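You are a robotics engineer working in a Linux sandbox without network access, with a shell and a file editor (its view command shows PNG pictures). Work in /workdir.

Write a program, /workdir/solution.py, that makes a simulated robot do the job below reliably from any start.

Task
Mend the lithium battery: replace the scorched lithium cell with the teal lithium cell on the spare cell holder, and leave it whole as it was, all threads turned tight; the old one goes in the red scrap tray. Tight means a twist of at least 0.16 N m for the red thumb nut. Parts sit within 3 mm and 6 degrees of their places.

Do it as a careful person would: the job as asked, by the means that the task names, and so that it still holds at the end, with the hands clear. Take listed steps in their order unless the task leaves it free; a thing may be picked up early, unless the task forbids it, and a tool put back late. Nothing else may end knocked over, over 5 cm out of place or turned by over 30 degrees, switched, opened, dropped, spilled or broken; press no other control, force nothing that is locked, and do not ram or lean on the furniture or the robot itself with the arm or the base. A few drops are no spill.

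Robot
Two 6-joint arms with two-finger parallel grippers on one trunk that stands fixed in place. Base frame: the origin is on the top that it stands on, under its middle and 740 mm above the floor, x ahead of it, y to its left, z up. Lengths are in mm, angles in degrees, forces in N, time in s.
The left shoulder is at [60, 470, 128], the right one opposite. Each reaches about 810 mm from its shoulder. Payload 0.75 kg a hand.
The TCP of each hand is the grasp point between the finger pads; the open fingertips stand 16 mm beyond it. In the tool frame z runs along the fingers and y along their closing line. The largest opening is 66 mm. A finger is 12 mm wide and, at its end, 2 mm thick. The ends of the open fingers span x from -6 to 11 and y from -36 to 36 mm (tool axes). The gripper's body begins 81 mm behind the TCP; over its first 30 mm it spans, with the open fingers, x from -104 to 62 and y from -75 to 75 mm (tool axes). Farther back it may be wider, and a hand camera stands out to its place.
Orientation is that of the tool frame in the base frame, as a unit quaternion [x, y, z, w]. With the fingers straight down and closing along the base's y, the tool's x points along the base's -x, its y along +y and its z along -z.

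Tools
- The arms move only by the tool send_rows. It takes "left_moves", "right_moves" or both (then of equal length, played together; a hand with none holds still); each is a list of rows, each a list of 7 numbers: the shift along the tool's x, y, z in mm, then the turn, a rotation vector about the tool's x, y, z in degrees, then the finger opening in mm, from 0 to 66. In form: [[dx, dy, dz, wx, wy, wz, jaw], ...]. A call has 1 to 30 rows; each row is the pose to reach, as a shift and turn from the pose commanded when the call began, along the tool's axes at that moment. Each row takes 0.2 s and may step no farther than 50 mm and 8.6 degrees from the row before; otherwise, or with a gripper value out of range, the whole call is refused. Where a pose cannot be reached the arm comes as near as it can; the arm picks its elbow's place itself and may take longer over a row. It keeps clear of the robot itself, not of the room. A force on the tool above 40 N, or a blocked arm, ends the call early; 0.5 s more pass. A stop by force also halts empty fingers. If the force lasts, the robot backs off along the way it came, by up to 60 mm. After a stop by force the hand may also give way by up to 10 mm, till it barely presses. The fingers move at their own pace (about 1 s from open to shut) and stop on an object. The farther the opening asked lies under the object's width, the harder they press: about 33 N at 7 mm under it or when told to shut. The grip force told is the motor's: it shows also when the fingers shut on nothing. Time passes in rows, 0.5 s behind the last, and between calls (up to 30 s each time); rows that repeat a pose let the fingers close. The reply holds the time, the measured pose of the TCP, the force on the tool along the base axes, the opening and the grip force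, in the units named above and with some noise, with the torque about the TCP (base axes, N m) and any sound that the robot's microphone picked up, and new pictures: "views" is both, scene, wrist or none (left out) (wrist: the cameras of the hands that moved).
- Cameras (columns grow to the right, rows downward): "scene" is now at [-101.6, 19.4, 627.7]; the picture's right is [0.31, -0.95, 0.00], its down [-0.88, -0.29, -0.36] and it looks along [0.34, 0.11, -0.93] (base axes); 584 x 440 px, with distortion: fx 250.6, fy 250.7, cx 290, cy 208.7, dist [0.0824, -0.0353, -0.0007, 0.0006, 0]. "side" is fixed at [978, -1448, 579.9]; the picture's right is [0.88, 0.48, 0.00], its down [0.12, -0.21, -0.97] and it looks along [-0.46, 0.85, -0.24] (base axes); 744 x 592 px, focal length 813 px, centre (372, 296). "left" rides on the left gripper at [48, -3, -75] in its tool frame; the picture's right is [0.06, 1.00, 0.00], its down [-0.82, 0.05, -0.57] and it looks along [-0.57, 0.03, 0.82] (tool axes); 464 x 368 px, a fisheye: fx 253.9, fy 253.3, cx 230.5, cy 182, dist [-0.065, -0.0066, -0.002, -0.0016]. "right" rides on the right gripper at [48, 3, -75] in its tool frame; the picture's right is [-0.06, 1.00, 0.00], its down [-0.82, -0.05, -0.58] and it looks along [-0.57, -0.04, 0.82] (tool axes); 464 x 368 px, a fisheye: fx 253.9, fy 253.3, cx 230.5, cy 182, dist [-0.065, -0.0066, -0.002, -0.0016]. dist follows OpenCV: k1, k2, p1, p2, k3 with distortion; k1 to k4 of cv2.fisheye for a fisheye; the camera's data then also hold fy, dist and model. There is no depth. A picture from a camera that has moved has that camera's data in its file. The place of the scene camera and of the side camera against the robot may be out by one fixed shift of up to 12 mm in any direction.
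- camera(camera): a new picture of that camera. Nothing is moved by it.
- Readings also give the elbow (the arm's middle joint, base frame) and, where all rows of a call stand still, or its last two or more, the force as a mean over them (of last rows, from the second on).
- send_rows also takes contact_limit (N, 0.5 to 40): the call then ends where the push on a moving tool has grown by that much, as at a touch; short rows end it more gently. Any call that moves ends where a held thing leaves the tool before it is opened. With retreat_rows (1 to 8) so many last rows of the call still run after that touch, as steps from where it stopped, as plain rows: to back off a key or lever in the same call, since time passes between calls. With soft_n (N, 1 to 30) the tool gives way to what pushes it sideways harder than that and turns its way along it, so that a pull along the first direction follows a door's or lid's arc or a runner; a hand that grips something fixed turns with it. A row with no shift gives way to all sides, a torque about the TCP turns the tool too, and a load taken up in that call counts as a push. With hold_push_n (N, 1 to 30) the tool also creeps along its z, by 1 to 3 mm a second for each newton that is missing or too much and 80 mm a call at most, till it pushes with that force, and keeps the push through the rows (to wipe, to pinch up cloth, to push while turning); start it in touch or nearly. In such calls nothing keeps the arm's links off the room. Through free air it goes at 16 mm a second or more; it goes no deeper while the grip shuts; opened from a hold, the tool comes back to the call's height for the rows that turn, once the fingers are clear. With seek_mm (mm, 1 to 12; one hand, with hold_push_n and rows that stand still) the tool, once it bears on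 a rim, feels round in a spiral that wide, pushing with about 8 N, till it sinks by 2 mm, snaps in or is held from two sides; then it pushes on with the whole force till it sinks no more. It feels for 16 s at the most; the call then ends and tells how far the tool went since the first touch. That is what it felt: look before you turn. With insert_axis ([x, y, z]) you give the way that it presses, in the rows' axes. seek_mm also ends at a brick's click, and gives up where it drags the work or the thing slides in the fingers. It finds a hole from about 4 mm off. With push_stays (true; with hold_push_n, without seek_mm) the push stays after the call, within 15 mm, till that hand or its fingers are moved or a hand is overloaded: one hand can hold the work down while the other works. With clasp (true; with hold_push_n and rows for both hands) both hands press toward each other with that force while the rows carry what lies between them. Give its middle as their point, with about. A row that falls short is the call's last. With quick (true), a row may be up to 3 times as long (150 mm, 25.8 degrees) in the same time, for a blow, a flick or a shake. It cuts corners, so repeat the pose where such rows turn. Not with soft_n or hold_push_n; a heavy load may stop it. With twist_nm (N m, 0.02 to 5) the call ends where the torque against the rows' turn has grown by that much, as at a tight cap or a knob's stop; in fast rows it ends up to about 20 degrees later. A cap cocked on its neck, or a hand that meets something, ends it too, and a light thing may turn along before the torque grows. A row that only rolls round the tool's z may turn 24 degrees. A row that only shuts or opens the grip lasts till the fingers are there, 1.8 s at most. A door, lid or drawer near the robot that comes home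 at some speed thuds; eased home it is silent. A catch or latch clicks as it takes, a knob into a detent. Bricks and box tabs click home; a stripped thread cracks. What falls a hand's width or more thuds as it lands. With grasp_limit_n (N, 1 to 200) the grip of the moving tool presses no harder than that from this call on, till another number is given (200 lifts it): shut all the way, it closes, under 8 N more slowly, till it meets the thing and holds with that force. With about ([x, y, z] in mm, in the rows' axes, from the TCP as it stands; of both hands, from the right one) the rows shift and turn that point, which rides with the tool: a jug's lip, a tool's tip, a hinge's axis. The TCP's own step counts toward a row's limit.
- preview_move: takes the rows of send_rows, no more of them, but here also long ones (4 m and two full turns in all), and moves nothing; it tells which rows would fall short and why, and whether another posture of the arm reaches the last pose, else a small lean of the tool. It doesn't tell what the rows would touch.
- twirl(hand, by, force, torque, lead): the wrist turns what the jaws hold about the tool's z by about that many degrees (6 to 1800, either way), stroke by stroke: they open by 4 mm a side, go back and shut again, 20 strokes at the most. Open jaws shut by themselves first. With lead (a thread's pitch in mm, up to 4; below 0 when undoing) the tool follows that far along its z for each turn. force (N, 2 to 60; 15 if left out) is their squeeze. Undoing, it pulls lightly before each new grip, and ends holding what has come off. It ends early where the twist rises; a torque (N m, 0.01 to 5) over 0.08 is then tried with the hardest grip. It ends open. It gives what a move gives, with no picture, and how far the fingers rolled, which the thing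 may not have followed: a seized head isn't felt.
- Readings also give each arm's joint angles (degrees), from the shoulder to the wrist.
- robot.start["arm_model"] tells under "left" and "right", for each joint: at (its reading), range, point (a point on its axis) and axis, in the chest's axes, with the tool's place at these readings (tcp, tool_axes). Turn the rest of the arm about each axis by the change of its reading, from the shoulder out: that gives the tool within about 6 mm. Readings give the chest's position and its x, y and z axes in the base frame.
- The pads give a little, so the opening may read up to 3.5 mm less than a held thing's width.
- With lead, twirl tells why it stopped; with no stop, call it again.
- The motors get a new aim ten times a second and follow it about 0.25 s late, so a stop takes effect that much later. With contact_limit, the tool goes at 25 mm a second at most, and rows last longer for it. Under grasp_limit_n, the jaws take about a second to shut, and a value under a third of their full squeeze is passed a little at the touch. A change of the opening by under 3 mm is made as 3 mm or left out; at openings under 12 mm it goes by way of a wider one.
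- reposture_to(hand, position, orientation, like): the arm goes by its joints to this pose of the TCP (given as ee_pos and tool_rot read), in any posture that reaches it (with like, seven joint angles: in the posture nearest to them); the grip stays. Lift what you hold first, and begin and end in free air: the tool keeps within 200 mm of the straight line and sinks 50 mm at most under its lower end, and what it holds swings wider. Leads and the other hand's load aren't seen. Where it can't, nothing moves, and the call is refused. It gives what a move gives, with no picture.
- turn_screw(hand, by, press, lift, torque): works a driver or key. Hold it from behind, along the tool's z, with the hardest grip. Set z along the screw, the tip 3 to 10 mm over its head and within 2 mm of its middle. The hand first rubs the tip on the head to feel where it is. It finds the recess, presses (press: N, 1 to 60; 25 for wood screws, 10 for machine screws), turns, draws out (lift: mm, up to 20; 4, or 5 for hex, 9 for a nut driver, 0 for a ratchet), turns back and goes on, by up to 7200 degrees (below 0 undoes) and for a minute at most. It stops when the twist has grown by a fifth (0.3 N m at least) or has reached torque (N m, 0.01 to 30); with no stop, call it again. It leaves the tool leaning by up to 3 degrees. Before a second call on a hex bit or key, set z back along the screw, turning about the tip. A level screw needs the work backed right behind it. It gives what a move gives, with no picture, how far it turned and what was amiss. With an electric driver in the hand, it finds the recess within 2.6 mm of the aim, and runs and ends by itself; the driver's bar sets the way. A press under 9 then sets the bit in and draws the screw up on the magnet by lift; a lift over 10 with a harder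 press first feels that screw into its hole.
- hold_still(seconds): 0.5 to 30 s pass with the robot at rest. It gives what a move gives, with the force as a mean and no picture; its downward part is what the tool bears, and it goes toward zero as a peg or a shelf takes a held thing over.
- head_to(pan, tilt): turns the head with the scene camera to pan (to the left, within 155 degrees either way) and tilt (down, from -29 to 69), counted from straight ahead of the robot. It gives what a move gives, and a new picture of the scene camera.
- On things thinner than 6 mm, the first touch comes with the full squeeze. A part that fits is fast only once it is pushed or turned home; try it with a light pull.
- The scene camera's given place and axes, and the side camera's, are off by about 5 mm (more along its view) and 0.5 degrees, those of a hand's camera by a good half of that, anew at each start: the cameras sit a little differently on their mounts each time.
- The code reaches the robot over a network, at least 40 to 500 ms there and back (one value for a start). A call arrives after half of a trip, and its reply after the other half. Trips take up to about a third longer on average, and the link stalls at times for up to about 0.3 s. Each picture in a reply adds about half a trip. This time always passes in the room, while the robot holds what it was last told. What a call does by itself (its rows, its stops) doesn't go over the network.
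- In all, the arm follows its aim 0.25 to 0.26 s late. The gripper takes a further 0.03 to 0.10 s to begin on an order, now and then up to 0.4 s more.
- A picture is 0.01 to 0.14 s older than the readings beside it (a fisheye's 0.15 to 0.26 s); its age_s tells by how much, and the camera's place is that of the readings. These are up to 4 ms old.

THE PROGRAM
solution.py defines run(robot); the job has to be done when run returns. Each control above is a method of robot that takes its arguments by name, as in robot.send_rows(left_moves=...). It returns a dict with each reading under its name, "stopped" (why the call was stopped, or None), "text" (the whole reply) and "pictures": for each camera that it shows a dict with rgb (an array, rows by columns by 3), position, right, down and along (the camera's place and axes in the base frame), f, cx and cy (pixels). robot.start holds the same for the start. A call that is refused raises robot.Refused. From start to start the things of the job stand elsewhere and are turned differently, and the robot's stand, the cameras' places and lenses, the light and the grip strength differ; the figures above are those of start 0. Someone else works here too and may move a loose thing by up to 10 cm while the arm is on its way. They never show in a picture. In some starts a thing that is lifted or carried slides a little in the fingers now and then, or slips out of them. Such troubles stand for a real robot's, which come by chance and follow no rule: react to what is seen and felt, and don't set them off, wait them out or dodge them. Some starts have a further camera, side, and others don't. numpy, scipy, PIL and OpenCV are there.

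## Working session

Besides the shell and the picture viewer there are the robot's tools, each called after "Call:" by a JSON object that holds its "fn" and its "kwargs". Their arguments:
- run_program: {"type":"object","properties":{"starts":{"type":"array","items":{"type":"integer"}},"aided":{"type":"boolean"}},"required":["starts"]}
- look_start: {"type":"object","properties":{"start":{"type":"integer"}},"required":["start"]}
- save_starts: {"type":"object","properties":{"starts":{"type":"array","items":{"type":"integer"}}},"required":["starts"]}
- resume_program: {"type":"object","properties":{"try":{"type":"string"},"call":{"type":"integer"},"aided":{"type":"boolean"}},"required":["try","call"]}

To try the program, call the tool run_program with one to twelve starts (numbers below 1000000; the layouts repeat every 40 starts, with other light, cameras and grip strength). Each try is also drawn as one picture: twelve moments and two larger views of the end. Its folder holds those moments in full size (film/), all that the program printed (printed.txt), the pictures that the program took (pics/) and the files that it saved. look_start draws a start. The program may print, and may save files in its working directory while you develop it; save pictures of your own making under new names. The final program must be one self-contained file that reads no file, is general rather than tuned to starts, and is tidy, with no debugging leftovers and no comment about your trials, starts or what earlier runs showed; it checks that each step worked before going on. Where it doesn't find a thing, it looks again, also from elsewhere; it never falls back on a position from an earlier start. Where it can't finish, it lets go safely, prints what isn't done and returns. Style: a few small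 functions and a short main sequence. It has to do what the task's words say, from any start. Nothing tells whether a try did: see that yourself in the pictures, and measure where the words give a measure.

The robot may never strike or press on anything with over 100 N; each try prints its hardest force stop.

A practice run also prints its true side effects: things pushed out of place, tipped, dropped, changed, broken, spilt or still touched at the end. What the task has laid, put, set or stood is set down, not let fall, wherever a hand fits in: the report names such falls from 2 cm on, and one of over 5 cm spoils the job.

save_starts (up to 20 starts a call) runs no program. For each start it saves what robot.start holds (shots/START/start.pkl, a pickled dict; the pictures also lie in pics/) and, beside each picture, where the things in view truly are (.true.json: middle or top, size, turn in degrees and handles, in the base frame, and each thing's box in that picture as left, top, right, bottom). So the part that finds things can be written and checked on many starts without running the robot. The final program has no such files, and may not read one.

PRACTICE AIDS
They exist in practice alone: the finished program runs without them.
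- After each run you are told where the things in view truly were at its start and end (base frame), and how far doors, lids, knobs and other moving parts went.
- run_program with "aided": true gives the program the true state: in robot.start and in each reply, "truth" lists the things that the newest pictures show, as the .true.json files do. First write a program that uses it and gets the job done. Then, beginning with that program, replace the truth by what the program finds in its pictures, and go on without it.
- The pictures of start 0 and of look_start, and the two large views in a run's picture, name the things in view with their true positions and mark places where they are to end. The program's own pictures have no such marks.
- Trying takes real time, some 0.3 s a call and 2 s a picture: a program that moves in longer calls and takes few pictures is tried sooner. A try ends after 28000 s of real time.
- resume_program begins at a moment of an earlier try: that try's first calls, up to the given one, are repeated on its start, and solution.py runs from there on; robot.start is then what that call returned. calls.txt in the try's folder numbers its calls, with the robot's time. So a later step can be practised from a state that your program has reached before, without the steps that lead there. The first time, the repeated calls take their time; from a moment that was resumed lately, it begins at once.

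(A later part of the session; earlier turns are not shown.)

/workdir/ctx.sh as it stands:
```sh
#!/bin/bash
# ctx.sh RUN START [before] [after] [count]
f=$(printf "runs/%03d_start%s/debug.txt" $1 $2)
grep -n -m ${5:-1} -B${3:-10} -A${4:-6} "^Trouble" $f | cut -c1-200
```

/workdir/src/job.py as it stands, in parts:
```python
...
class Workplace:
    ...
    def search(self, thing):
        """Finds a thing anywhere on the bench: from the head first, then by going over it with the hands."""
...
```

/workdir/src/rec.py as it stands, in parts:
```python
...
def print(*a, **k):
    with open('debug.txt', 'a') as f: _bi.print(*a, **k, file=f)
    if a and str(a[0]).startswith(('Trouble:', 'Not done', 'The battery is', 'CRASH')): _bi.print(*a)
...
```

```bash
cd /workdir && cat runs/043*/debug.txt | grep "spot" | python3 -c "
import sys,re,numpy as np
R=[]
for l in sys.stdin:
    m=re.search(r'spot (.*) (left|right) \[\s*(-?\d+)\s+(-?\d+)',l)
    R.append(round(np.hypot(int(m[3])-60,int(m[4])-(470 if m[2]=='left' else -470))))
print(sorted(R))"; for r in 041_start57 043_start67 043_start73 043_start48 043_start60; do grep -B3 -A3 "^Trouble: the .* is not where" runs/$r/debug.txt | grep -E "confirm|Trouble|sight"| cut -c1-170; grep "spot" runs/$r/debug.txt | tr '\n' ';' | cut -c1-600; echo; done
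```

```text
[230, 230, 230, 230, 230, 230, 230, 230, 230, 230, 230, 230, 231, 231, 231, 231, 231, 231, 231, 231, 231, 231, 231, 231, 231, 231, 231, 231, 231, 231, 231, 232, 232, 232, 232, 232, 232, 232, 232, 232, 232, 232, 232, 232, 232, 232, 232, 232, 232, 232, 233, 233, 233, 233, 233, 233, 233, 233, 233, 233, 233, 233, 233, 233, 233, 233, 233, 233, 233, 233, 233, 233, 233, 233, 233, 233, 233, 233, 233, 233, 233, 233, 233, 234, 234, 234, 234, 234, 234, 234, 236, 236, 236, 236, 237, 237, 237, 237, 237, 239, 240, 240, 241, 242, 243, 243, 243, 243, 243, 244, 244, 246, 248, 248, 251, 251, 257, 257, 266, 266, 278, 278, 283, 283, 283, 283, 290, 290, 290, 290, 290, 295, 295, 297, 297, 303, 317, 317, 320, 320, 322, 322, 332, 338, 338, 341, 342, 343, 343, 345, 346, 358, 358, 358, 358, 444, 467, 470, 471, 552, 552, 561, 561, 569, 569, 571, 571, 571, 571, 571]
   sight hood 25 hood [ 0.3 22.6  0.7  1.1] 0.17
Trouble: the hood is not where it was
   confirm hood [(0.98, 0.82, array([  26. , -163. ,    1.2])), (0.3, 0.82, array([  26. , -163. ,    1.2]))] [18.0, -164.0] 0.0 y-81.0 t0
   spot nut [100 240   0] 280 34.3628;   spot nut [ 100 -240    0] 80 31.1876;   spot hood [  28 -240    0] 100 28.0;   spot board [ 208 -192    0] 20 29.5752;   spot spacer [ -44 -144    0] 260 24.0;   spot spare cell [ 280 -396    0] 120 32.0;   spot spare cell [ 100 -180    0] 140 28.7876;

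   sight spacer 25 spacer [-0.6  0.2  0.5 -0. ] 1.00
   sight spacer 5 spacer [ -3.2 -10.7  -0.    0.3] 0.08
Trouble: the spacer is not where it was
   confirm spacer [(0.87, 1.0, array([193.5, 157.1,   0.5])), (0.3, 1.0, array([193.5, 157.1,   0.9]))] [188.0, 163.0] 0.0 y40.0 t0
   spot nut left [100 216   0] 280 31.1876 18.1;   spot nut right [ 100 -240    0] 80 48.762794 17.8;   spot nut left [100 216   0] 280 31.1876 18.1;   spot nut left [ 40 240   0] 260 28.775198 17.6;   spot nut right [ 100 -240    0] 80 48.762794 17.8;   spot nut right [ 100 -240    0] 80 48.762794 17.8;   spot hood left [ 28 240   0] 260 30.362799 17.6;   spot hood right [  28 -240    0] 100 28.0 17.4;   spot hood left [ 28 240   0] 80 30.362799 17.6;   spot board left [124 156   0] 220 26.362799 16.6;   spot board right [  40 -240    0] 100 32.0 17.4;   spot board left [124 156   0] 40 26.36

   sight spacer 25 spacer [-0.4 -0.8  0.5  0. ] 0.99
   sight spacer 5 spacer [-0. -0.  0.  0.] 0.00
Trouble: the spacer is not where it was
   confirm spacer [(0.72, 1.0, array([194.6, -81. ,   0.1])), (0.3, 1.0, array([194.6, -81. ,   0.1]))] [191.0, -80.0] 0.0 y-55.0 t0
   spot nut left [100 240   0] 280 49.537994 18.8;   spot nut left [100 240   0] 280 46.350395 18.8;   spot nut left [160 252   0] 300 28.7876 18.6;   spot nut right [ 100 -240    0] 80 87.08839 16.9;   spot nut left [160 252   0] 300 28.7876 18.6;   spot hood left [ 28 228   0] 260 28.775198 18.0;   spot hood right [ 100 -240    0] 80 60.787598 16.9;   spot hood left [ 28 228   0] 80 28.775198 18.0;   spot board left [100 156   0] 220 23.1752 14.3;   spot board right [ 100 -240    0] 80 68.0 16.9;   spot board left [100 156   0] 40 23.1752 14.3;   spot spacer left [280 -36   0] 300 26.362799 

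   sight nut 25 nut [-0.3 -0.3 -0.  -0. ] 1.00
   sight nut 5 nut [-0.  0. -0.  0.] 0.00
Trouble: the nut is not where it was
   confirm nut [(0.92, 1.0, array([ 123.2, -273.5,   -0.1])), (0.3, 1.0, array([ 123.3, -273.5,   -0. ]))] [120.0, -275.0] 0.0 y-108.0 t0
   spot nut left [ 88 240   0] 280 28.0 17.8;   spot nut left [ 88 240   0] 280 28.0 17.8;   spot nut left [ 76 180   0] 260 32.0 17.2;   spot nut right [ 124 -180    0] 80 28.7876 17.1;   spot nut right [ 124 -180    0] 80 28.7876 17.0;   spot hood left [ 16 240   0] 260 28.7876 17.1;   spot hood right [  64 -240    0] 100 36.0 16.6;   spot hood left [ 16 240   0] 80 28.7876 17.0;   spot board left [148 -84   0] 300 33.6 13.9;   spot board right [  76 -240    0] 100 28.0 16.7;   spot board left [148 -84   0] 120 31.1876 13.8;   spot spacer left [ 76 132   0] 60 20.0 7.6;   spot spacer right [

   sight spare cell 25 spare cell [ 0.5  0.  -0.  -0. ] 0.84
   sight spare cell 5 spare cell [-1.5 -0.6 -0.   0. ] 0.02
Trouble: the spare cell is not where it was
   confirm spare cell [(0.76, 0.23, array([ 190.9, -375.7,   -0. ])), (0.89, 0.97, array([ 174.6, -372. ,    9. ])), (0.3, 0.21, array([ 190.8, -375.7,   -0. ]))] [187.0,
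   spot nut left [ 76 240   0] 280 34.3752 17.7;   spot nut right [ 100 -240    0] 80 53.575195 18.2;   spot nut left [ 76 240   0] 280 34.3752 17.7;   spot nut left [ 64 180   0] 260 32.0 17.5;   spot nut right [ 100 -240    0] 80 53.575195 18.2;   spot nut right [ 100 -240    0] 80 54.362793 18.1;   spot hood left [  4 240   0] 260 28.7876 17.2;   spot hood right [  28 -240    0] 100 28.7876 17.7;   spot hood right [  28 -240    0] 100 28.7876 17.7;   spot board left [ 16 240   0] 260 32.0 17.4;   spot board right [ 172 -168    0] 20 25.5752 16.2;   spot board right [ 172 -168    0] 20 25.57
```

Call:
{"fn": "run_program", "kwargs": {"starts": [60,74,50,97,80,52,63,70,69,54,47,46], "aided": true}}

```text
start 60: the program ran to its end; ended at 1172 s after 511 calls; force stops 0; side effects: none; picture: runs/045_start60/film.png
truly, at the start (base frame, mm): battery base middle [144.0, -8.0, 52.0], turned -117.0 degrees; teal lithium cell middle [158.0, 20.0, 41.0], turned -117.0 degrees; teal lithium cell middle [149.0, 1.0, 41.0], turned -117.0 degrees; teal lithium cell middle [224.0, -352.0, 9.0], turned 21.0 degrees; teal lithium cell middle [130.0, -36.0, 41.0], turned -117.0 degrees; grey battery hood middle [144.0, -8.0, 78.0], turned -117.0 degrees; red thumb nut middle [171.0, 46.0, 102.0], turned -117.0 degrees; red thumb nut middle [117.0, -62.0, 102.0], turned -117.0 degrees; scorched lithium cell middle [140.0, -17.0, 41.0], turned -117.0 degrees; red scrap tray top [200.0, 179.0, 4.0], turned -76.0 degrees; battery leaflet middle [360.0, -172.0, 133.0], turned -86.0 degrees; yellow polishing cloth middle [373.0, 310.0, 18.0], its own corners [[447.0, 290.0, 1.0], [462.0, 374.0, 7.0], [289.0, 287.0, 1.0], [364.0, 184.0, 1.0]], 29%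 lying open; red scrap tray middle [200.0, 179.0, 14.0], turned -76.0 degrees; spare cell holder middle [207.0, -279.0, 11.0], turned -94.0 degrees
truly, at the end (base frame, mm): battery base middle [147.0, -11.0, 52.0], turned -118.0 degrees; teal lithium cell middle [161.0, 17.0, 41.0], turned -118.0 degrees; teal lithium cell middle [152.0, -1.0, 41.0], turned -118.0 degrees; teal lithium cell middle [142.0, -20.0, 41.0], turned -117.0 degrees; teal lithium cell middle [132.0, -39.0, 41.0], turned -118.0 degrees; grey battery hood middle [147.0, -10.0, 78.0], turned -118.0 degrees; red thumb nut middle [175.0, 43.0, 102.0], turned -178.0 degrees; red thumb nut middle [119.0, -64.0, 102.0], turned 162.0 degrees; scorched lithium cell middle [205.0, 192.0, 13.0], turned 61.0 degrees; red scrap tray top [200.0, 178.0, 4.0], turned -76.0 degrees; spare cell holder middle [207.0, -279.0, 11.0], turned -94.0 degrees; battery leaflet middle [360.0, -172.0, 133.0], turned -86.0 degrees; yellow polishing cloth middle [373.0, 310.0, 18.0], its own corners [[447.0, 290.0, 1.0], [462.0, 374.0, 7.0], [289.0, 287.0, 1.0], [364.0, 184.0, 1.0]], 29% lying open; red scrap tray middle [200.0, 178.0, 14.0], turned -76.0 degrees
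The battery is mended.

start 74: the program ran to its end; ended at 1127 s after 489 calls; force stops 0; side effects: none; picture: runs/045_start74/film.png
truly, at the start (base frame, mm): battery base middle [204.0, 27.0, 52.0], turned -124.0 degrees; teal lithium cell middle [222.0, 53.0, 41.0], turned -124.0 degrees; teal lithium cell middle [210.0, 36.0, 41.0], turned -124.0 degrees; teal lithium cell middle [163.0, -270.0, 33.0], turned 41.0 degrees; teal lithium cell middle [186.0, 1.0, 41.0], turned -124.0 degrees; grey battery hood middle [204.0, 27.0, 78.0], turned -124.0 degrees; red thumb nut middle [238.0, 77.0, 102.0], turned -124.0 degrees; red thumb nut middle [170.0, -22.0, 102.0], turned -124.0 degrees; scorched lithium cell middle [198.0, 19.0, 41.0], turned -124.0 degrees; red scrap tray top [194.0, 254.0, 4.0], turned -93.0 degrees; battery leaflet middle [458.0, -58.0, 133.0], turned -90.0 degrees; red scrap tray middle [194.0, 254.0, 14.0], turned -93.0 degrees; spare cell holder middle [238.0, -248.0, 11.0], turned -72.0 degrees; yellow polishing cloth middle [373.0, 310.0, 18.0], its own corners [[447.0, 290.0, 1.0], [462.0, 374.0, 7.0], [289.0, 288.0, 1.0], [364.0, 185.0, 1.0]], 29% lying open
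truly, at the end (base frame, mm): battery base middle [202.0, 27.0, 52.0], turned -126.0 degrees; teal lithium cell middle [220.0, 52.0, 41.0], turned -126.0 degrees; teal lithium cell middle [208.0, 35.0, 41.0], turned -126.0 degrees; teal lithium cell middle [196.0, 18.0, 41.0], turned 26.0 degrees; teal lithium cell middle [183.0, 1.0, 41.0], turned -126.0 degrees; grey battery hood middle [201.0, 28.0, 78.0], turned -126.0 degrees; red thumb nut middle [237.0, 75.0, 102.0], turned 176.0 degrees; red thumb nut middle [166.0, -21.0, 102.0], turned -140.0 degrees; scorched lithium cell middle [209.0, 256.0, 13.0], turned -32.0 degrees; red scrap tray top [194.0, 254.0, 4.0], turned -93.0 degrees; spare cell holder middle [238.0, -248.0, 11.0], turned -72.0 degrees; red scrap tray middle [194.0, 254.0, 14.0], turned -93.0 degrees; yellow polishing cloth middle [373.0, 310.0, 18.0], its own corners [[447.0, 290.0, 1.0], [462.0, 374.0, 7.0], [289.0, 288.0, 1.0], [364.0, 185.0, 1.0]], 29% lying open
The battery is mended.

start 50: the program ran to its end; ended at 1197 s after 514 calls; force stops 0; side effects: none; picture: runs/045_start50/film.png
truly, at the start (base frame, mm): battery base middle [240.0, -50.0, 52.0], turned -57.0 degrees; teal lithium cell middle [223.0, -24.0, 41.0], turned -57.0 degrees; teal lithium cell middle [235.0, -42.0, 41.0], turned -57.0 degrees; teal lithium cell middle [222.0, -314.0, 9.0], turned 178.0 degrees; teal lithium cell middle [258.0, -77.0, 41.0], turned -57.0 degrees; grey battery hood middle [240.0, -50.0, 78.0], turned -57.0 degrees; red thumb nut middle [207.0, 0.0, 102.0], turned -57.0 degrees; red thumb nut middle [273.0, -101.0, 102.0], turned -57.0 degrees; scorched lithium cell middle [246.0, -59.0,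 41.0], turned -57.0 degrees; red scrap tray top [191.0, 199.0, 4.0], turned -109.0 degrees; battery leaflet middle [445.0, -133.0, 133.0], turned -93.0 degrees; spare cell holder middle [220.0, -242.0, 11.0], turned -91.0 degrees; red scrap tray middle [191.0, 199.0, 14.0], turned -109.0 degrees; yellow polishing cloth middle [373.0, 310.0, 18.0], its own corners [[447.0, 290.0, 1.0], [462.0, 374.0, 7.0], [289.0, 287.0, 1.0], [364.0, 184.0, 1.0]], 29% lying open
truly, at the end (base frame, mm): battery base middle [240.0, -49.0, 52.0], turned -58.0 degrees; teal lithium cell middle [223.0, -22.0, 41.0], turned -58.0 degrees; teal lithium cell middle [234.0, -40.0, 41.0], turned -58.0 degrees; teal lithium cell middle [245.0, -58.0, 41.0], turned -159.0 degrees; teal lithium cell middle [256.0, -76.0, 41.0], turned -58.0 degrees; grey battery hood middle [240.0, -48.0, 78.0], turned -58.0 degrees; red thumb nut middle [208.0, 2.0, 102.0], turned -143.0 degrees; red thumb nut middle [271.0, -100.0, 102.0], turned 150.0 degrees; scorched lithium cell middle [201.0, 198.0, 13.0], turned 116.0 degrees; red scrap tray top [191.0, 199.0, 4.0], turned -109.0 degrees; spare cell holder middle [220.0, -242.0, 11.0], turned -91.0 degrees; yellow polishing cloth middle [373.0, 310.0, 18.0], its own corners [[447.0, 290.0, 1.0], [462.0, 374.0, 7.0], [289.0, 287.0, 1.0], [364.0, 184.0, 1.0]], 29% lying open; red scrap tray middle [191.0, 199.0, 14.0], turned -109.0 degrees; battery leaflet middle [445.0, -133.0, 133.0], turned -93.0 degrees
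The battery is mended.

start 97: the program ran to its end; ended at 1144 s after 496 calls; force stops 0; side effects: none; picture: runs/045_start97/film.png
truly, at the start (base frame, mm): battery base middle [194.0, -17.0, 52.0], turned -111.0 degrees; teal lithium cell middle [205.0, 12.0, 41.0], turned -111.0 degrees; teal lithium cell middle [197.0, -7.0, 41.0], turned -111.0 degrees; teal lithium cell middle [165.0, -270.0, 9.0], turned -71.0 degrees; teal lithium cell middle [182.0, -47.0, 41.0], turned -111.0 degrees; grey battery hood middle [194.0, -17.0, 78.0], turned -111.0 degrees; red thumb nut middle [215.0, 39.0, 102.0], turned -111.0 degrees; red thumb nut middle [172.0, -73.0, 102.0], turned -111.0 degrees; scorched lithium cell middle [190.0, -27.0, 41.0], turned -111.0 degrees; red scrap tray top [194.0, 170.0, 4.0], turned -105.0 degrees; battery leaflet middle [425.0, -171.0, 133.0], turned -88.0 degrees; red scrap tray middle [194.0, 170.0, 14.0], turned -105.0 degrees; yellow polishing cloth middle [373.0, 310.0, 18.0], its own corners [[447.0, 290.0, 1.0], [462.0, 374.0, 7.0], [289.0, 287.0, 1.0], [364.0, 184.0, 1.0]], 29% lying open; spare cell holder middle [232.0, -283.0, 11.0], turned -87.0 degrees
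truly, at the end (base frame, mm): battery base middle [191.0, -22.0, 52.0], turned -114.0 degrees; teal lithium cell middle [204.0, 7.0, 41.0], turned -114.0 degrees; teal lithium cell middle [195.0, -12.0, 41.0], turned -114.0 degrees; teal lithium cell middle [187.0, -31.0, 41.0], turned -78.0 degrees; teal lithium cell middle [178.0, -51.0, 41.0], turned -114.0 degrees; grey battery hood middle [191.0, -21.0, 78.0], turned -114.0 degrees; red thumb nut middle [215.0, 33.0, 102.0], turned 145.0 degrees; red thumb nut middle [167.0, -77.0, 102.0], turned -106.0 degrees; scorched lithium cell middle [187.0, 171.0, 13.0], turned -106.0 degrees; red scrap tray top [194.0, 170.0, 4.0], turned -105.0 degrees; spare cell holder middle [232.0, -283.0, 11.0], turned -87.0 degrees; yellow polishing cloth middle [373.0, 310.0, 18.0], its own corners [[447.0, 290.0, 1.0], [462.0, 374.0, 7.0], [289.0, 287.0, 1.0], [364.0, 184.0, 1.0]], 29% lying open; battery leaflet middle [425.0, -171.0, 133.0], turned -88.0 degrees; red scrap tray middle [194.0, 170.0, 14.0], turned -105.0 degrees
Trouble: the hood is not where it was
The battery is mended.

start 80: the program ran to its end; ended at 1152 s after 486 calls; force stops 0; side effects: none; picture: runs/045_start80/film.png
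truly, at the start (base frame, mm): battery base middle [139.0, 150.0, 52.0], turned 68.0 degrees; teal lithium cell middle [128.0, 121.0, 41.0], turned 68.0 degrees; teal lithium cell middle [136.0, 140.0, 41.0], turned 68.0 degrees; teal lithium cell middle [-43.0, 235.0, 33.0], turned 146.0 degrees; teal lithium cell middle [151.0, 179.0, 41.0], turned 68.0 degrees; grey battery hood middle [139.0, 150.0, 78.0], turned 68.0 degrees; red thumb nut middle [117.0, 95.0, 102.0], turned 68.0 degrees; red thumb nut middle [162.0, 206.0, 102.0], turned 68.0 degrees; scorched lithium cell middle [143.0, 160.0, 41.0], turned 68.0 degrees; red scrap tray top [8.0, -198.0, 4.0], turned 88.0 degrees
truly, at the end (base frame, mm): battery base middle [135.0, 154.0, 52.0], turned 69.0 degrees; teal lithium cell middle [124.0, 125.0, 41.0], turned 69.0 degrees; teal lithium cell middle [132.0, 145.0, 41.0], turned 69.0 degrees; teal lithium cell middle [139.0, 164.0, 41.0], turned 135.0 degrees; teal lithium cell middle [147.0, 184.0, 41.0], turned 69.0 degrees; grey battery hood middle [136.0, 154.0, 78.0], turned 69.0 degrees; red thumb nut middle [114.0, 99.0, 102.0], turned -119.0 degrees; red thumb nut middle [157.0, 210.0, 102.0], turned 0.0 degrees; scorched lithium cell middle [6.0, -223.0, 13.0], turned 101.0 degrees; red scrap tray top [7.0, -198.0, 4.0], turned 88.0 degrees; spare cell holder middle [0.0, 270.0, 11.0], turned 90.0 degrees; red scrap tray middle [7.0, -198.0, 14.0], turned 88.0 degrees
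The battery is mended.

start 52: the program ran to its end; ended at 1013 s after 433 calls; force stops 0; side effects: none; picture: runs/045_start52/film.png
truly, at the start (base frame, mm): battery base middle [140.0, 20.0, 52.0], turned 111.0 degrees; teal lithium cell middle [151.0, -9.0, 41.0], turned 111.0 degrees; teal lithium cell middle [144.0, 11.0, 41.0], turned 111.0 degrees; teal lithium cell middle [-29.0, 221.0, 37.0], turned 78.0 degrees; teal lithium cell middle [128.0, 50.0, 41.0], turned 111.0 degrees; grey battery hood middle [140.0, 20.0, 78.0], turned 111.0 degrees; red thumb nut middle [162.0, -36.0, 102.0], turned 111.0 degrees; red thumb nut middle [118.0, 76.0, 102.0], turned 111.0 degrees; scorched lithium cell middle [136.0, 30.0, 41.0], turned 111.0 degrees; red scrap tray top [8.0, -194.0, 4.0], turned 102.0 degrees; red scrap tray middle [8.0, -194.0, 14.0], turned 102.0 degrees; spare cell holder middle [-29.0, 221.0, 11.0], turned 78.0 degrees
truly, at the end (base frame, mm): battery base middle [141.0, 17.0, 52.0], turned 108.0 degrees; teal lithium cell middle [151.0, -13.0, 41.0], turned 108.0 degrees; teal lithium cell middle [144.0, 7.0, 41.0], turned 108.0 degrees; teal lithium cell middle [138.0, 27.0, 41.0], turned 97.0 degrees; teal lithium cell middle [131.0, 47.0, 41.0], turned 108.0 degrees; grey battery hood middle [141.0, 17.0, 78.0], turned 109.0 degrees; red thumb nut middle [160.0, -40.0, 102.0], turned 145.0 degrees; red thumb nut middle [122.0, 74.0, 102.0], turned 80.0 degrees; scorched lithium cell middle [4.0, -201.0, 13.0], turned -63.0 degrees; red scrap tray top [8.0, -194.0, 4.0], turned 102.0 degrees; spare cell holder middle [-28.0, 222.0, 11.0], turned 78.0 degrees; red scrap tray middle [8.0, -194.0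, 14.0], turned 102.0 degrees
The battery is mended.

start 63: the program ran to its end; ended at 1164 s after 495 calls; force stops 0; side effects: none; picture: runs/045_start63/film.png
truly, at the start (base frame, mm): battery base middle [126.0, 151.0, 52.0], turned 63.0 degrees; teal lithium cell middle [112.0, 123.0, 41.0], turned 63.0 degrees; teal lithium cell middle [121.0, 142.0, 41.0], turned 63.0 degrees; teal lithium cell middle [-40.0, 300.0, 33.0], turned -14.0 degrees; teal lithium cell middle [140.0, 179.0, 41.0], turned 63.0 degrees; grey battery hood middle [126.0, 151.0, 78.0], turned 63.0 degrees; red thumb nut middle [99.0, 98.0, 102.0], turned 63.0 degrees; red thumb nut middle [153.0, 205.0, 102.0], turned 63.0 degrees; scorched lithium cell middle [131.0, 161.0, 41.0], turned 63.0 degrees; red scrap tray top [0.0, -163.0, 4.0], turned 124.0 degrees
truly, at the end (base frame, mm): battery base middle [128.0, 155.0, 52.0], turned 61.0 degrees; teal lithium cell middle [112.0, 128.0, 41.0], turned 61.0 degrees; teal lithium cell middle [123.0, 146.0, 41.0], turned 61.0 degrees; teal lithium cell middle [133.0, 165.0, 41.0], turned -22.0 degrees; teal lithium cell middle [143.0, 183.0, 41.0], turned 61.0 degrees; grey battery hood middle [128.0, 155.0, 78.0], turned 61.0 degrees; red thumb nut middle [98.0, 103.0, 102.0], turned 11.0 degrees; red thumb nut middle [157.0, 208.0, 102.0], turned -11.0 degrees; scorched lithium cell middle [0.0, -164.0, 13.0], turned 108.0 degrees; red scrap tray top [0.0, -163.0, 4.0], turned 124.0 degrees; spare cell holder middle [-30.0, 236.0, 11.0], turned 103.0 degrees; red scrap tray middle [0.0, -163.0, 14.0], turned 124.0 degrees
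The battery is mended.

start 70: the program ran to its end; ended at 1152 s after 469 calls; force stops 0; side effects: none; picture: runs/045_start70/film.png
truly, at the start (base frame, mm): battery base middle [133.0, 182.0, 52.0], turned 45.0 degrees; teal lithium cell middle [111.0, 160.0, 41.0], turned 45.0 degrees; teal lithium cell middle [126.0, 175.0, 41.0], turned 45.0 degrees; teal lithium cell middle [-3.0, 256.0, 37.0], turned 91.0 degrees; teal lithium cell middle [156.0, 204.0, 41.0], turned 45.0 degrees; grey battery hood middle [133.0, 182.0, 78.0], turned 45.0 degrees; red thumb nut middle [91.0, 140.0, 102.0], turned 45.0 degrees; red thumb nut middle [176.0, 225.0, 102.0], turned 45.0 degrees; scorched lithium cell middle [141.0, 190.0, 41.0], turned 45.0 degrees; red scrap tray top [8.0, -267.0, 4.0], turned 84.0 degrees
truly, at the end (base frame, mm): battery base middle [134.0, 189.0, 52.0], turned 41.0 degrees; teal lithium cell middle [110.0, 168.0, 41.0], turned 41.0 degrees; teal lithium cell middle [126.0, 182.0, 41.0], turned 41.0 degrees; teal lithium cell middle [142.0, 195.0, 41.0], turned 63.0 degrees; teal lithium cell middle [158.0, 209.0, 41.0], turned 41.0 degrees; grey battery hood middle [134.0, 189.0, 78.0], turned 41.0 degrees; red thumb nut middle [89.0, 149.0, 102.0], turned 29.0 degrees; red thumb nut middle [179.0, 228.0, 102.0], turned 8.0 degrees; scorched lithium cell middle [36.0, -275.0, 13.0], turned -21.0 degrees; red scrap tray top [8.0, -266.0, 4.0], turned 84.0 degrees; red scrap tray middle [8.0, -266.0, 14.0], turned 84.0 degrees; spare cell holder middle [-3.0, 256.0, 11.0], turned 91.0 degrees
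The battery is mended.

start 69: the program ran to its end; ended at 1814 s after 657 calls; force stops 1, the hardest at 40 N; side effects: none; picture: runs/045_start69/film.png
truly, at the start (base frame, mm): battery base middle [125.0, 47.0, 52.0], turned -111.0 degrees; teal lithium cell middle [137.0, 76.0, 41.0], turned -111.0 degrees; teal lithium cell middle [129.0, 57.0, 41.0], turned -111.0 degrees; teal lithium cell middle [287.0, -243.0, 37.0], turned -109.0 degrees; teal lithium cell middle [114.0, 17.0, 41.0], turned -111.0 degrees; grey battery hood middle [125.0, 47.0, 78.0], turned -111.0 degrees; red thumb nut middle [147.0, 103.0, 102.0], turned -111.0 degrees; red thumb nut middle [104.0, -9.0, 102.0], turned -111.0 degrees; scorched lithium cell middle [122.0, 37.0, 41.0], turned -111.0 degrees; red scrap tray top [242.0, 297.0, 4.0], turned -88.0 degrees; yellow polishing cloth middle [423.0, 360.0, 18.0], its own corners [[497.0, 340.0, 1.0], [512.0, 424.0, 7.0], [339.0, 337.0, 1.0], [414.0, 234.0, 1.0]], 29% lying open; spare cell holder middle [287.0, -243.0, 11.0], turned -109.0 degrees; red scrap tray middle [242.0, 297.0, 14.0], turned -88.0 degrees
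truly, at the end (base frame, mm): battery base middle [129.0, 84.0, 52.0], turned -131.0 degrees; teal lithium cell middle [150.0, 107.0, 41.0], turned -130.0 degrees; teal lithium cell middle [136.0, 91.0, 41.0], turned -130.0 degrees; teal lithium cell middle [122.0, 75.0, 41.0], turned -101.0 degrees; teal lithium cell middle [108.0, 60.0, 41.0], turned -132.0 degrees; grey battery hood middle [128.0, 83.0, 78.0], turned -131.0 degrees; red thumb nut middle [168.0, 129.0, 102.0], turned -55.0 degrees; red thumb nut middle [89.0, 39.0, 102.0], turned -39.0 degrees; scorched lithium cell middle [252.0, 300.0, 13.0], turned 4.0 degrees; red scrap tray top [242.0, 298.0, 4.0], turned -88.0 degrees; red scrap tray middle [242.0, 298.0, 14.0], turned -88.0 degrees; spare cell holder middle [287.0, -244.0, 11.0], turned -109.0 degrees; yellow polishing cloth middle [423.0, 360.0, 18.0], its own corners [[497.0, 340.0, 1.0], [512.0, 424.0, 7.0], [339.0, 337.0, 1.0], [414.0, 234.0, 1.0]], 29% lying open
Trouble: the right hand does not get to [137.  52. 196.]
Trouble: the nut is not between the fingers
Trouble: the nut is not between the fingers
The battery is mended.

start 54: the program ran to its end; ended at 1050 s after 463 calls; force stops 0; side effects: none; picture: runs/045_start54/film.png
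truly, at the start (base frame, mm): battery base middle [64.0, -180.0, 52.0], turned -142.0 degrees; teal lithium cell middle [89.0, -161.0, 41.0], turned -142.0 degrees; teal lithium cell middle [72.0, -174.0, 41.0], turned -142.0 degrees; teal lithium cell middle [205.0, -316.0, 37.0], turned -94.0 degrees; teal lithium cell middle [39.0, -199.0, 41.0], turned -142.0 degrees; grey battery hood middle [64.0, -180.0, 78.0], turned -142.0 degrees; red thumb nut middle [111.0, -143.0, 102.0], turned -142.0 degrees; red thumb nut middle [17.0, -217.0, 102.0], turned -142.0 degrees; scorched lithium cell middle [56.0, -187.0, 41.0], turned -142.0 degrees; red scrap tray top [190.0, 220.0, 4.0], turned -90.0 degrees; yellow polishing cloth middle [373.0, 310.0, 18.0], its own corners [[447.0, 290.0, 1.0], [462.0, 374.0, 7.0], [289.0, 288.0, 1.0], [364.0, 185.0, 1.0]], 29% lying open; spare cell holder middle [205.0, -316.0, 11.0], turned -94.0 degrees; red scrap tray middle [190.0, 220.0, 14.0], turned -90.0 degrees; battery leaflet middle [397.0, -80.0, 133.0], turned -103.0 degrees
truly, at the end (base frame, mm): battery base middle [65.0, -184.0, 52.0], turned -142.0 degrees; teal lithium cell middle [90.0, -165.0, 41.0], turned -142.0 degrees; teal lithium cell middle [74.0, -178.0, 41.0], turned -142.0 degrees; teal lithium cell middle [58.0, -191.0, 41.0], turned -95.0 degrees; teal lithium cell middle [41.0, -204.0, 41.0], turned -142.0 degrees; orange cell spacer middle [66.0, -184.0, 70.0], turned -142.0 degrees; blue contact board middle [66.0, -184.0, 82.0], turned -142.0 degrees; grey battery hood middle [66.0, -184.0, 78.0], turned -142.0 degrees; red thumb nut middle [113.0, -147.0, 102.0], turned 75.0 degrees; red thumb nut middle [18.0, -222.0, 102.0], turned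 -158.0 degrees; scorched lithium cell middle [188.0, 222.0, 13.0], turned 179.0 degrees; red scrap tray top [190.0, 220.0, 4.0], turned -90.0 degrees; spare cell holder middle [205.0, -316.0, 11.0], turned -94.0 degrees; yellow polishing cloth middle [373.0, 310.0, 18.0], its own corners [[447.0, 290.0, 1.0], [462.0, 374.0, 7.0], [289.0, 288.0, 1.0], [364.0, 185.0, 1.0]], 29% lying open; red scrap tray middle [190.0, 220.0, 14.0], turned -90.0 degrees; battery leaflet middle [397.0, -80.0, 133.0], turned -103.0 degrees
The battery is mended.

start 47: the program ran to its end; ended at 1133 s after 460 calls; force stops 0; side effects: none; picture: runs/045_start47/film.png
truly, at the start (base frame, mm): battery base middle [184.0, 52.0, 52.0], turned -125.0 degrees; teal lithium cell middle [202.0, 78.0, 41.0], turned -125.0 degrees; teal lithium cell middle [190.0, 61.0, 41.0], turned -125.0 degrees; teal lithium cell middle [252.0, -259.0, 37.0], turned -100.0 degrees; teal lithium cell middle [166.0, 27.0, 41.0], turned -125.0 degrees; grey battery hood middle [184.0, 52.0, 78.0], turned -125.0 degrees; red thumb nut middle [218.0, 102.0, 102.0], turned -125.0 degrees; red thumb nut middle [150.0, 3.0, 102.0], turned -125.0 degrees; scorched lithium cell middle [178.0, 44.0, 41.0], turned -125.0 degrees; red scrap tray top [240.0, 270.0, 4.0], turned -90.0 degrees; spare cell holder middle [252.0, -259.0, 11.0], turned -100.0 degrees; red scrap tray middle [240.0, 270.0, 14.0], turned -90.0 degrees; yellow polishing cloth middle [423.0, 360.0, 18.0], its own corners [[497.0, 340.0, 1.0], [512.0, 424.0, 7.0], [339.0, 337.0, 1.0], [414.0, 234.0, 1.0]], 29% lying open; battery leaflet middle [432.0, 8.0, 133.0], turned -85.0 degrees
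truly, at the end (base frame, mm): battery base middle [184.0, 56.0, 52.0], turned -127.0 degrees; teal lithium cell middle [203.0, 81.0, 41.0], turned -127.0 degrees; teal lithium cell middle [191.0, 65.0, 41.0], turned -127.0 degrees; teal lithium cell middle [178.0, 48.0, 41.0], turned -101.0 degrees; teal lithium cell middle [165.0, 31.0, 41.0], turned -127.0 degrees; grey battery hood middle [184.0, 56.0, 78.0], turned -127.0 degrees; red thumb nut middle [221.0, 104.0, 102.0], turned 157.0 degrees; red thumb nut middle [148.0, 9.0, 102.0], turned 173.0 degrees; scorched lithium cell middle [247.0, 271.0, 13.0], turned -29.0 degrees; red scrap tray top [240.0, 270.0, 4.0], turned -90.0 degrees; red scrap tray middle [240.0, 270.0, 14.0], turned -90.0 degrees; spare cell holder middle [252.0, -259.0, 11.0], turned -100.0 degrees; yellow polishing cloth middle [423.0, 360.0, 18.0], its own corners [[497.0, 340.0, 1.0], [512.0, 424.0, 7.0], [339.0, 337.0, 1.0], [414.0, 234.0, 1.0]], 29% lying open
Trouble: the hood is not where it was
The battery is mended.

start 46: the program ran to its end; ended at 1149 s after 519 calls; force stops 1, the hardest at 42 N; side effects: none; picture: runs/045_start46/film.png
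truly, at the start (base frame, mm): battery base middle [201.0, 75.0, 52.0], turned -65.0 degrees; teal lithium cell middle [188.0, 104.0, 41.0], turned -65.0 degrees; teal lithium cell middle [197.0, 85.0, 41.0], turned -65.0 degrees; teal lithium cell middle [218.0, -169.0, 33.0], turned 142.0 degrees; teal lithium cell middle [215.0, 47.0, 41.0], turned -65.0 degrees; grey battery hood middle [201.0, 75.0, 78.0], turned -65.0 degrees; red thumb nut middle [176.0, 129.0, 102.0], turned -65.0 degrees; red thumb nut middle [227.0, 21.0, 102.0], turned -65.0 degrees; scorched lithium cell middle [206.0, 66.0, 41.0], turned -65.0 degrees; red scrap tray top [210.0, 366.0, 4.0], turned -94.0 degrees; yellow polishing cloth middle [373.0, 460.0, 18.0], its own corners [[447.0, 440.0, 1.0], [462.0, 524.0, 7.0], [289.0, 437.0, 1.0], [364.0, 334.0, 1.0]], 29% lying open; red scrap tray middle [210.0, 366.0, 14.0], turned -94.0 degrees; battery leaflet middle [411.0, 28.0, 133.0], turned -87.0 degrees
truly, at the end (base frame, mm): battery base middle [199.0, 80.0, 52.0], turned -68.0 degrees; teal lithium cell middle [187.0, 109.0, 41.0], turned -68.0 degrees; teal lithium cell middle [195.0, 90.0, 41.0], turned -68.0 degrees; teal lithium cell middle [203.0, 71.0, 41.0], turned -169.0 degrees; teal lithium cell middle [211.0, 51.0, 41.0], turned -68.0 degrees; grey battery hood middle [199.0, 79.0, 78.0], turned -68.0 degrees; red thumb nut middle [176.0, 136.0, 102.0], turned -102.0 degrees; red thumb nut middle [221.0, 24.0, 102.0], turned 176.0 degrees; scorched lithium cell middle [220.0, 380.0, 13.0], turned -153.0 degrees; red scrap tray top [210.0, 366.0, 4.0], turned -94.0 degrees; red scrap tray middle [210.0, 366.0, 14.0], turned -94.0 degrees; yellow polishing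 cloth middle [373.0, 460.0, 18.0], its own corners [[447.0, 440.0, 1.0], [462.0, 524.0, 7.0], [289.0, 437.0, 1.0], [364.0, 334.0, 1.0]], 29% lying open; spare cell holder middle [225.0, -77.0, 11.0], turned -93.0 degrees
Trouble: the left hand does not get to [192. 347.  51.]
The battery is mended.
```

```bash
cd /workdir; grep -E "seat spare|redness" runs/045_start{60,50,97}/debug.txt | cut -c1-150; grep -h "tighten" runs/045*/debug.txt | cut -c1-110; ./ctx.sh 45 46 6 3 1; ./ctx.sh 45 69 12 6 3 | cut -c1-150
```

```text
runs/045_start60/debug.txt:   redness 0.13
runs/045_start60/debug.txt:   seat spare cell [-0.2  0.1  0.1 -0.   0.1  0. ] 0.77 true [-3 -2  0] t0/0
runs/045_start50/debug.txt:   redness 0.12
runs/045_start50/debug.txt:   seat spare cell [-0.   0.1 -0.5  0.   0.4 -0. ] 0.88 true [-6 -4  1] t0/0
runs/045_start97/debug.txt:   redness 0.18
runs/045_start97/debug.txt:   seat spare cell [-0.3  0.3 -0.   0.   0.4 -0. ] 0.73 true [-9 -1  0] t0/0
   tighten drag 0.06 [10.  18.7 21.7 28.8 32.1] Fz 4
   tighten drag 0.02 [] Fz 14
   tighten drag 0.02 [19.7 35.6 38. ] Fz 8
   tighten drag 0.06 [ 3.6 21.7 20.8 19.9 32.4 31.3] Fz 1
   tighten drag 0.09 [23.7 13.2 17.1 18.8 34.3 40.9] Fz 10
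   tighten drag 0.07 [23.  25.3 15.3 19.3 21.5 24.8] Fz 10
   tighten drag 0.05 [21.7 33.1 36.6] Fz 8
   tighten drag 0.02 [29.2  9.2 30.2] Fz 5
   tighten drag 0.05 [29.2 26.3] Fz 8
   tighten drag 0.08 [24.6 14.3 25.8] Fz 9
   tighten drag 0.08 [24.2 20.4 33. ] Fz 10
   tighten drag 0.07 [27.  18.4 27.9] Fz 10
   tighten drag 0.07 [] Fz 10
   tighten drag 0.07 [19.3 33.9 14.4 14.3 21.5 37.5] Fz 9
   tighten drag 0.07 [17.4] Fz 13
   tighten drag 0.07 [12.6 26.1  8.5 14.6 20.6 44.8] Fz 9
   tighten drag 0.08 [16.4  5.5 12.2 16.4 30.6 48.7] Fz 16
   tighten drag 0.05 [20.7 22.6 25.7 25.3] Fz 4
   tighten drag 0.07 [] Fz 13
   tighten drag 0.07 [-1.3  1.8 32.9  8.6 -5.9 -1.1 -1.2  1.  -4.4  2.4] Fz 1
   tighten drag 0.07 [] Fz 13
   tighten drag 0.07 [12.  12.2 -2.5 13.3 -7.9 -2.2 -4.8 -3.3 -0.1 -6. ] Fz -1
   tighten drag 0.10 [ 8.5 20.2  8.7 13.4 29.6 46.8] Fz 12
   tighten drag 0.08 [12.6] Fz 13
   tighten drag 0.08 [16.  24.4  6.7 11.  12.6 33. ] Fz 10
   tighten drag 0.09 [] Fz 16
   tighten drag 0.09 [ 0.9  9.7 32.9 37.9] Fz 15
   tighten drag 0.04 [30.5 35.6] Fz 4
   tighten drag 0.06 [26.  25.1] Fz 11
   tighten drag 0.07 [19.9 32.  32.7] Fz 6
   tighten drag 0.09 [-1.1 17.4 18.2 20.3 21.8 38.6 39.1] Fz 10
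   tighten drag 0.05 [30.3] Fz 11
   tighten drag 0.05 [28.  35.5] Fz 4
   tighten drag 0.04 [ 6.8 24.  25.5] Fz 12
87-   hold scorched cell [-1.8 -0.7 -1.6  0.6  0.3 -0. ] z 55.5 0.62 16.8 px 5.7 true [6 4 1] t1/1
88-   sight tray 30 tray [ 0.1  0.2  0.  -0.1] 0.95
89-   tray 0.0
90-   scrap rate -18.2
91-   hold scorched cell [ 0.3  0.2 -0.3  0.1 -0.3  0. ] z 55.8 0.85 16.8 px 0.8 true [7 2 2] t55/55
92-   STOP stopped in row 5 (left hand): the force on the tool passed its limit at 42 N (the readings are from after the stop); the []
93:Trouble: the left hand does not get to [192. 347.  51.]
94-   at call 209 t=527
95-   spot scorched cell left [ 88 156   0] 120 28.775198 18.4
96-   hold scorched cell [ 0.7  0.1 -0.2  0.  -0.6  0. ] z 55.8 0.97 16.8 px 1.4 true [6 4 2] t0/0
2-mount left [ 2.   2.2 -1.9 -0.2  0.3  0.1] 1.00
3-   cal [-22.1  23.4   1.    1.4   3.3   1.8] 0.92
4-   cal [-0.   0.1  0.4  0.1  0.3  0.1] 0.92
5-   cal [ 1.1  0.1 -0.1 -0.  -0.3  0.1] 0.83
6-   cal [ 1.2 -0.2 -0.3  0.3 -0.3  0.1] 0.95
7-   cal [ 1.2  0.2 -0.6 -0.2 -0.3 -0. ] 0.89
8-left [ 0.2 -0.4  0.7 -2.8  1.4  1.2  0.   0. ] 0.42
9-mount right [ 2.5  3.5  2.6 -0.6  0.1 -0.3] 0.92
10-   cal [-4.4  5.6 -1.1  0.9 -0.  -1.8] 0.93
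11-   cal [ 0.2  0.  -0.3  0.  -0.2  0. ] 0.94
12-   cal [ 1.1 -1.6 -0.5 -0.4 -0.6  0. ] 0.80
13-   STOP stopped in row 8 (right hand): the force on the tool passed its limit at 40 N (the readings are from after the stop); th []
14:Trouble: the right hand does not get to [137.  52. 196.]
15-   at call 28 t=85
16-scene battery [(0.8, array([140.,  48.,   0.]))]
17-mount left [ 1.9  2.3 -1.9 -0.1  0.4  0.1] 0.99
18-   cal [ 0.4 12.8 -0.1 -0.1  0.5  0.9] 0.91
19-   cal [ 0.1 -0.2  0.2  0.1  0.1  0.1] 0.91
20-   cal [ 0.6 -0.3 -0.  -0.1 -0.2  0.1] 0.84
--
191-   off [ 0.   0.1 -0.2] stroke 319 z 99.9 m 0.70 w 22.9 0.08 z100 rel -67 tilt 0 base [124.0, 44.0] -110
192-   off [-0.2  0.1 -0.2] stroke 319 z 99.7 m 0.65 w 22.3 0.03 z99 rel -106 tilt 0 base [124.0, 44.0] -109
193-   off [ 0.1  1.1 -0.9] stroke 319 z 98.8 m 0.64 w 22.3 0.07 z98 rel -151 tilt 0 base [125.0, 45.0] -109
194-   off [ 0.4  1.3 -0.8] stroke 319 z 98.0 m 0.66 w 22.9 0.06 z98 rel 169 tilt 0 base [125.0, 45.0] -109
195-   off [ 0.3  1.6 -0.8] stroke 319 z 97.3 m 0.63 w 22.3 0.09 z97 rel 128 tilt 0 base [126.0, 45.0] -109
196-   off [-0.6  2.  -0.5]   STOP stopped in row 24 (left hand): the torque grew by the amount asked; the commanded pose is now the measured one []
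197- stroke 317 z 96.7 m 0.68 w 22.5 -0.13 z96 rel 87 tilt 0 base [125.0, 46.0] -108
198-   tighten drag 0.07 [] Fz 13
199-   off [ 0.5  2.2 -0.4]   STOP stopped in row 5 (left hand): the torque grew by the amount asked; the commanded pose is now the measured one []
200- stroke 43 z 96.3 m 0.61 w 20.2 -0.22 z96 rel 39 tilt 0 base [121.0, 48.0] -114
201-   STOP stopped in row 2 (left hand): the held thing left the tool; the commanded pose is now the measured one []
202-   tighten drag 0.07 [-1.3  1.8 32.9  8.6 -5.9 -1.1 -1.2  1.  -4.4  2.4] Fz 1
203:Trouble: the nut is not between the fingers
204-   at call 501 t=1310
205-scene battery [(0.81, array([120.,  64.,   0.]))]
206-   confirm battery [(0.78, 0.92, array([120.3,  69.5,  -0. ])), (0.3, 0.9, array([120. ,  69.3,   1.3]))] [119.0, 63.0] 0.0 y-128.0 t0
207-   sight nut 25 battery [-0.6  0.  -0.   0.1] 0.83
208-   sight nut 5 battery [ 0.3 -0.3 -0.  -0. ] 0.86
209-   off [-0.   0.7 -0.7] stroke -320 z 95.3 m 0.86 w 22.3 -0.05 z96 rel 50 tilt 0 base [119.0, 63.0] -128
--
225-   off [0.4 0.1 0.1] stroke 320 z 99.5 m 0.64 w 22.9 0.07 z100 rel 34 tilt 0 base [119.0, 63.0] -128
226-   off [-0.4  0.2 -0.1] stroke 319 z 99.4 m 0.67 w 22.7 0.10 z99 rel -6 tilt 0 base [119.0, 63.0] -128
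227-   off [-0.3 -0.  -0.4] stroke 318 z 99.0 m 0.60 w 22.3 0.08 z98 rel -48 tilt 0 base [119.0, 64.0] -128
228-   off [-0.6  0.9 -0.7] stroke 319 z 98.3 m 0.68 w 22.9 0.00 z98 rel -88 tilt 0 base [119.0, 64.0] -127
229-   off [-0.6  1.7 -0.4] stroke 319 z 97.9 m 0.63 w 22.3 0.05 z97 rel -129 tilt 0 base [119.0, 65.0] -127
230-   off [-0.7  2.1 -0.8]   STOP stopped in row 24 (left hand): the torque grew by the amount asked; the commanded pose is now the measured one []
231- stroke 316 z 97.1 m 0.68 w 22.3 -0.17 z96 rel -171 tilt 0 base [119.0, 65.0] -127
232-   tighten drag 0.07 [] Fz 13
233-   off [-0.5  2.  -0.5]   STOP stopped in row 6 (left hand): the torque grew by the amount asked; the commanded pose is now the measured one []
234- stroke 46 z 96.6 m 0.65 w 19.7 -0.28 z96 rel 143 tilt 0 base [117.0, 68.0] -130
235-   STOP stopped in row 2 (left hand): the held thing left the tool; the commanded pose is now the measured one []
236-   tighten drag 0.07 [12.  12.2 -2.5 13.3 -7.9 -2.2 -4.8 -3.3 -0.1 -6. ] Fz -1
237:Trouble: the nut is not between the fingers
238-   at call 582 t=1564
239-scene battery [(0.82, array([128.,  84.,   0.]))]
240-   confirm battery [(0.75, 0.91, array([126. ,  86.5,   0. ])), (0.3, 0.89, array([125.9,  86.8,   1. ]))] [125.0, 80.0] 0.0 y-133.0 t0
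241-   sight nut 25 battery [ 0.1 -0.1 -0.  -0. ] 0.83
242-   sight nut 5 battery [-0.3  0.3 -0.  -0. ] 0.79
243-   off [ 0.1  0.  -0.6] stroke -319 z 95.4 m 0.84 w 21.4 -0.08 z96 rel 156 tilt 0 base [125.0, 80.0] -133
```

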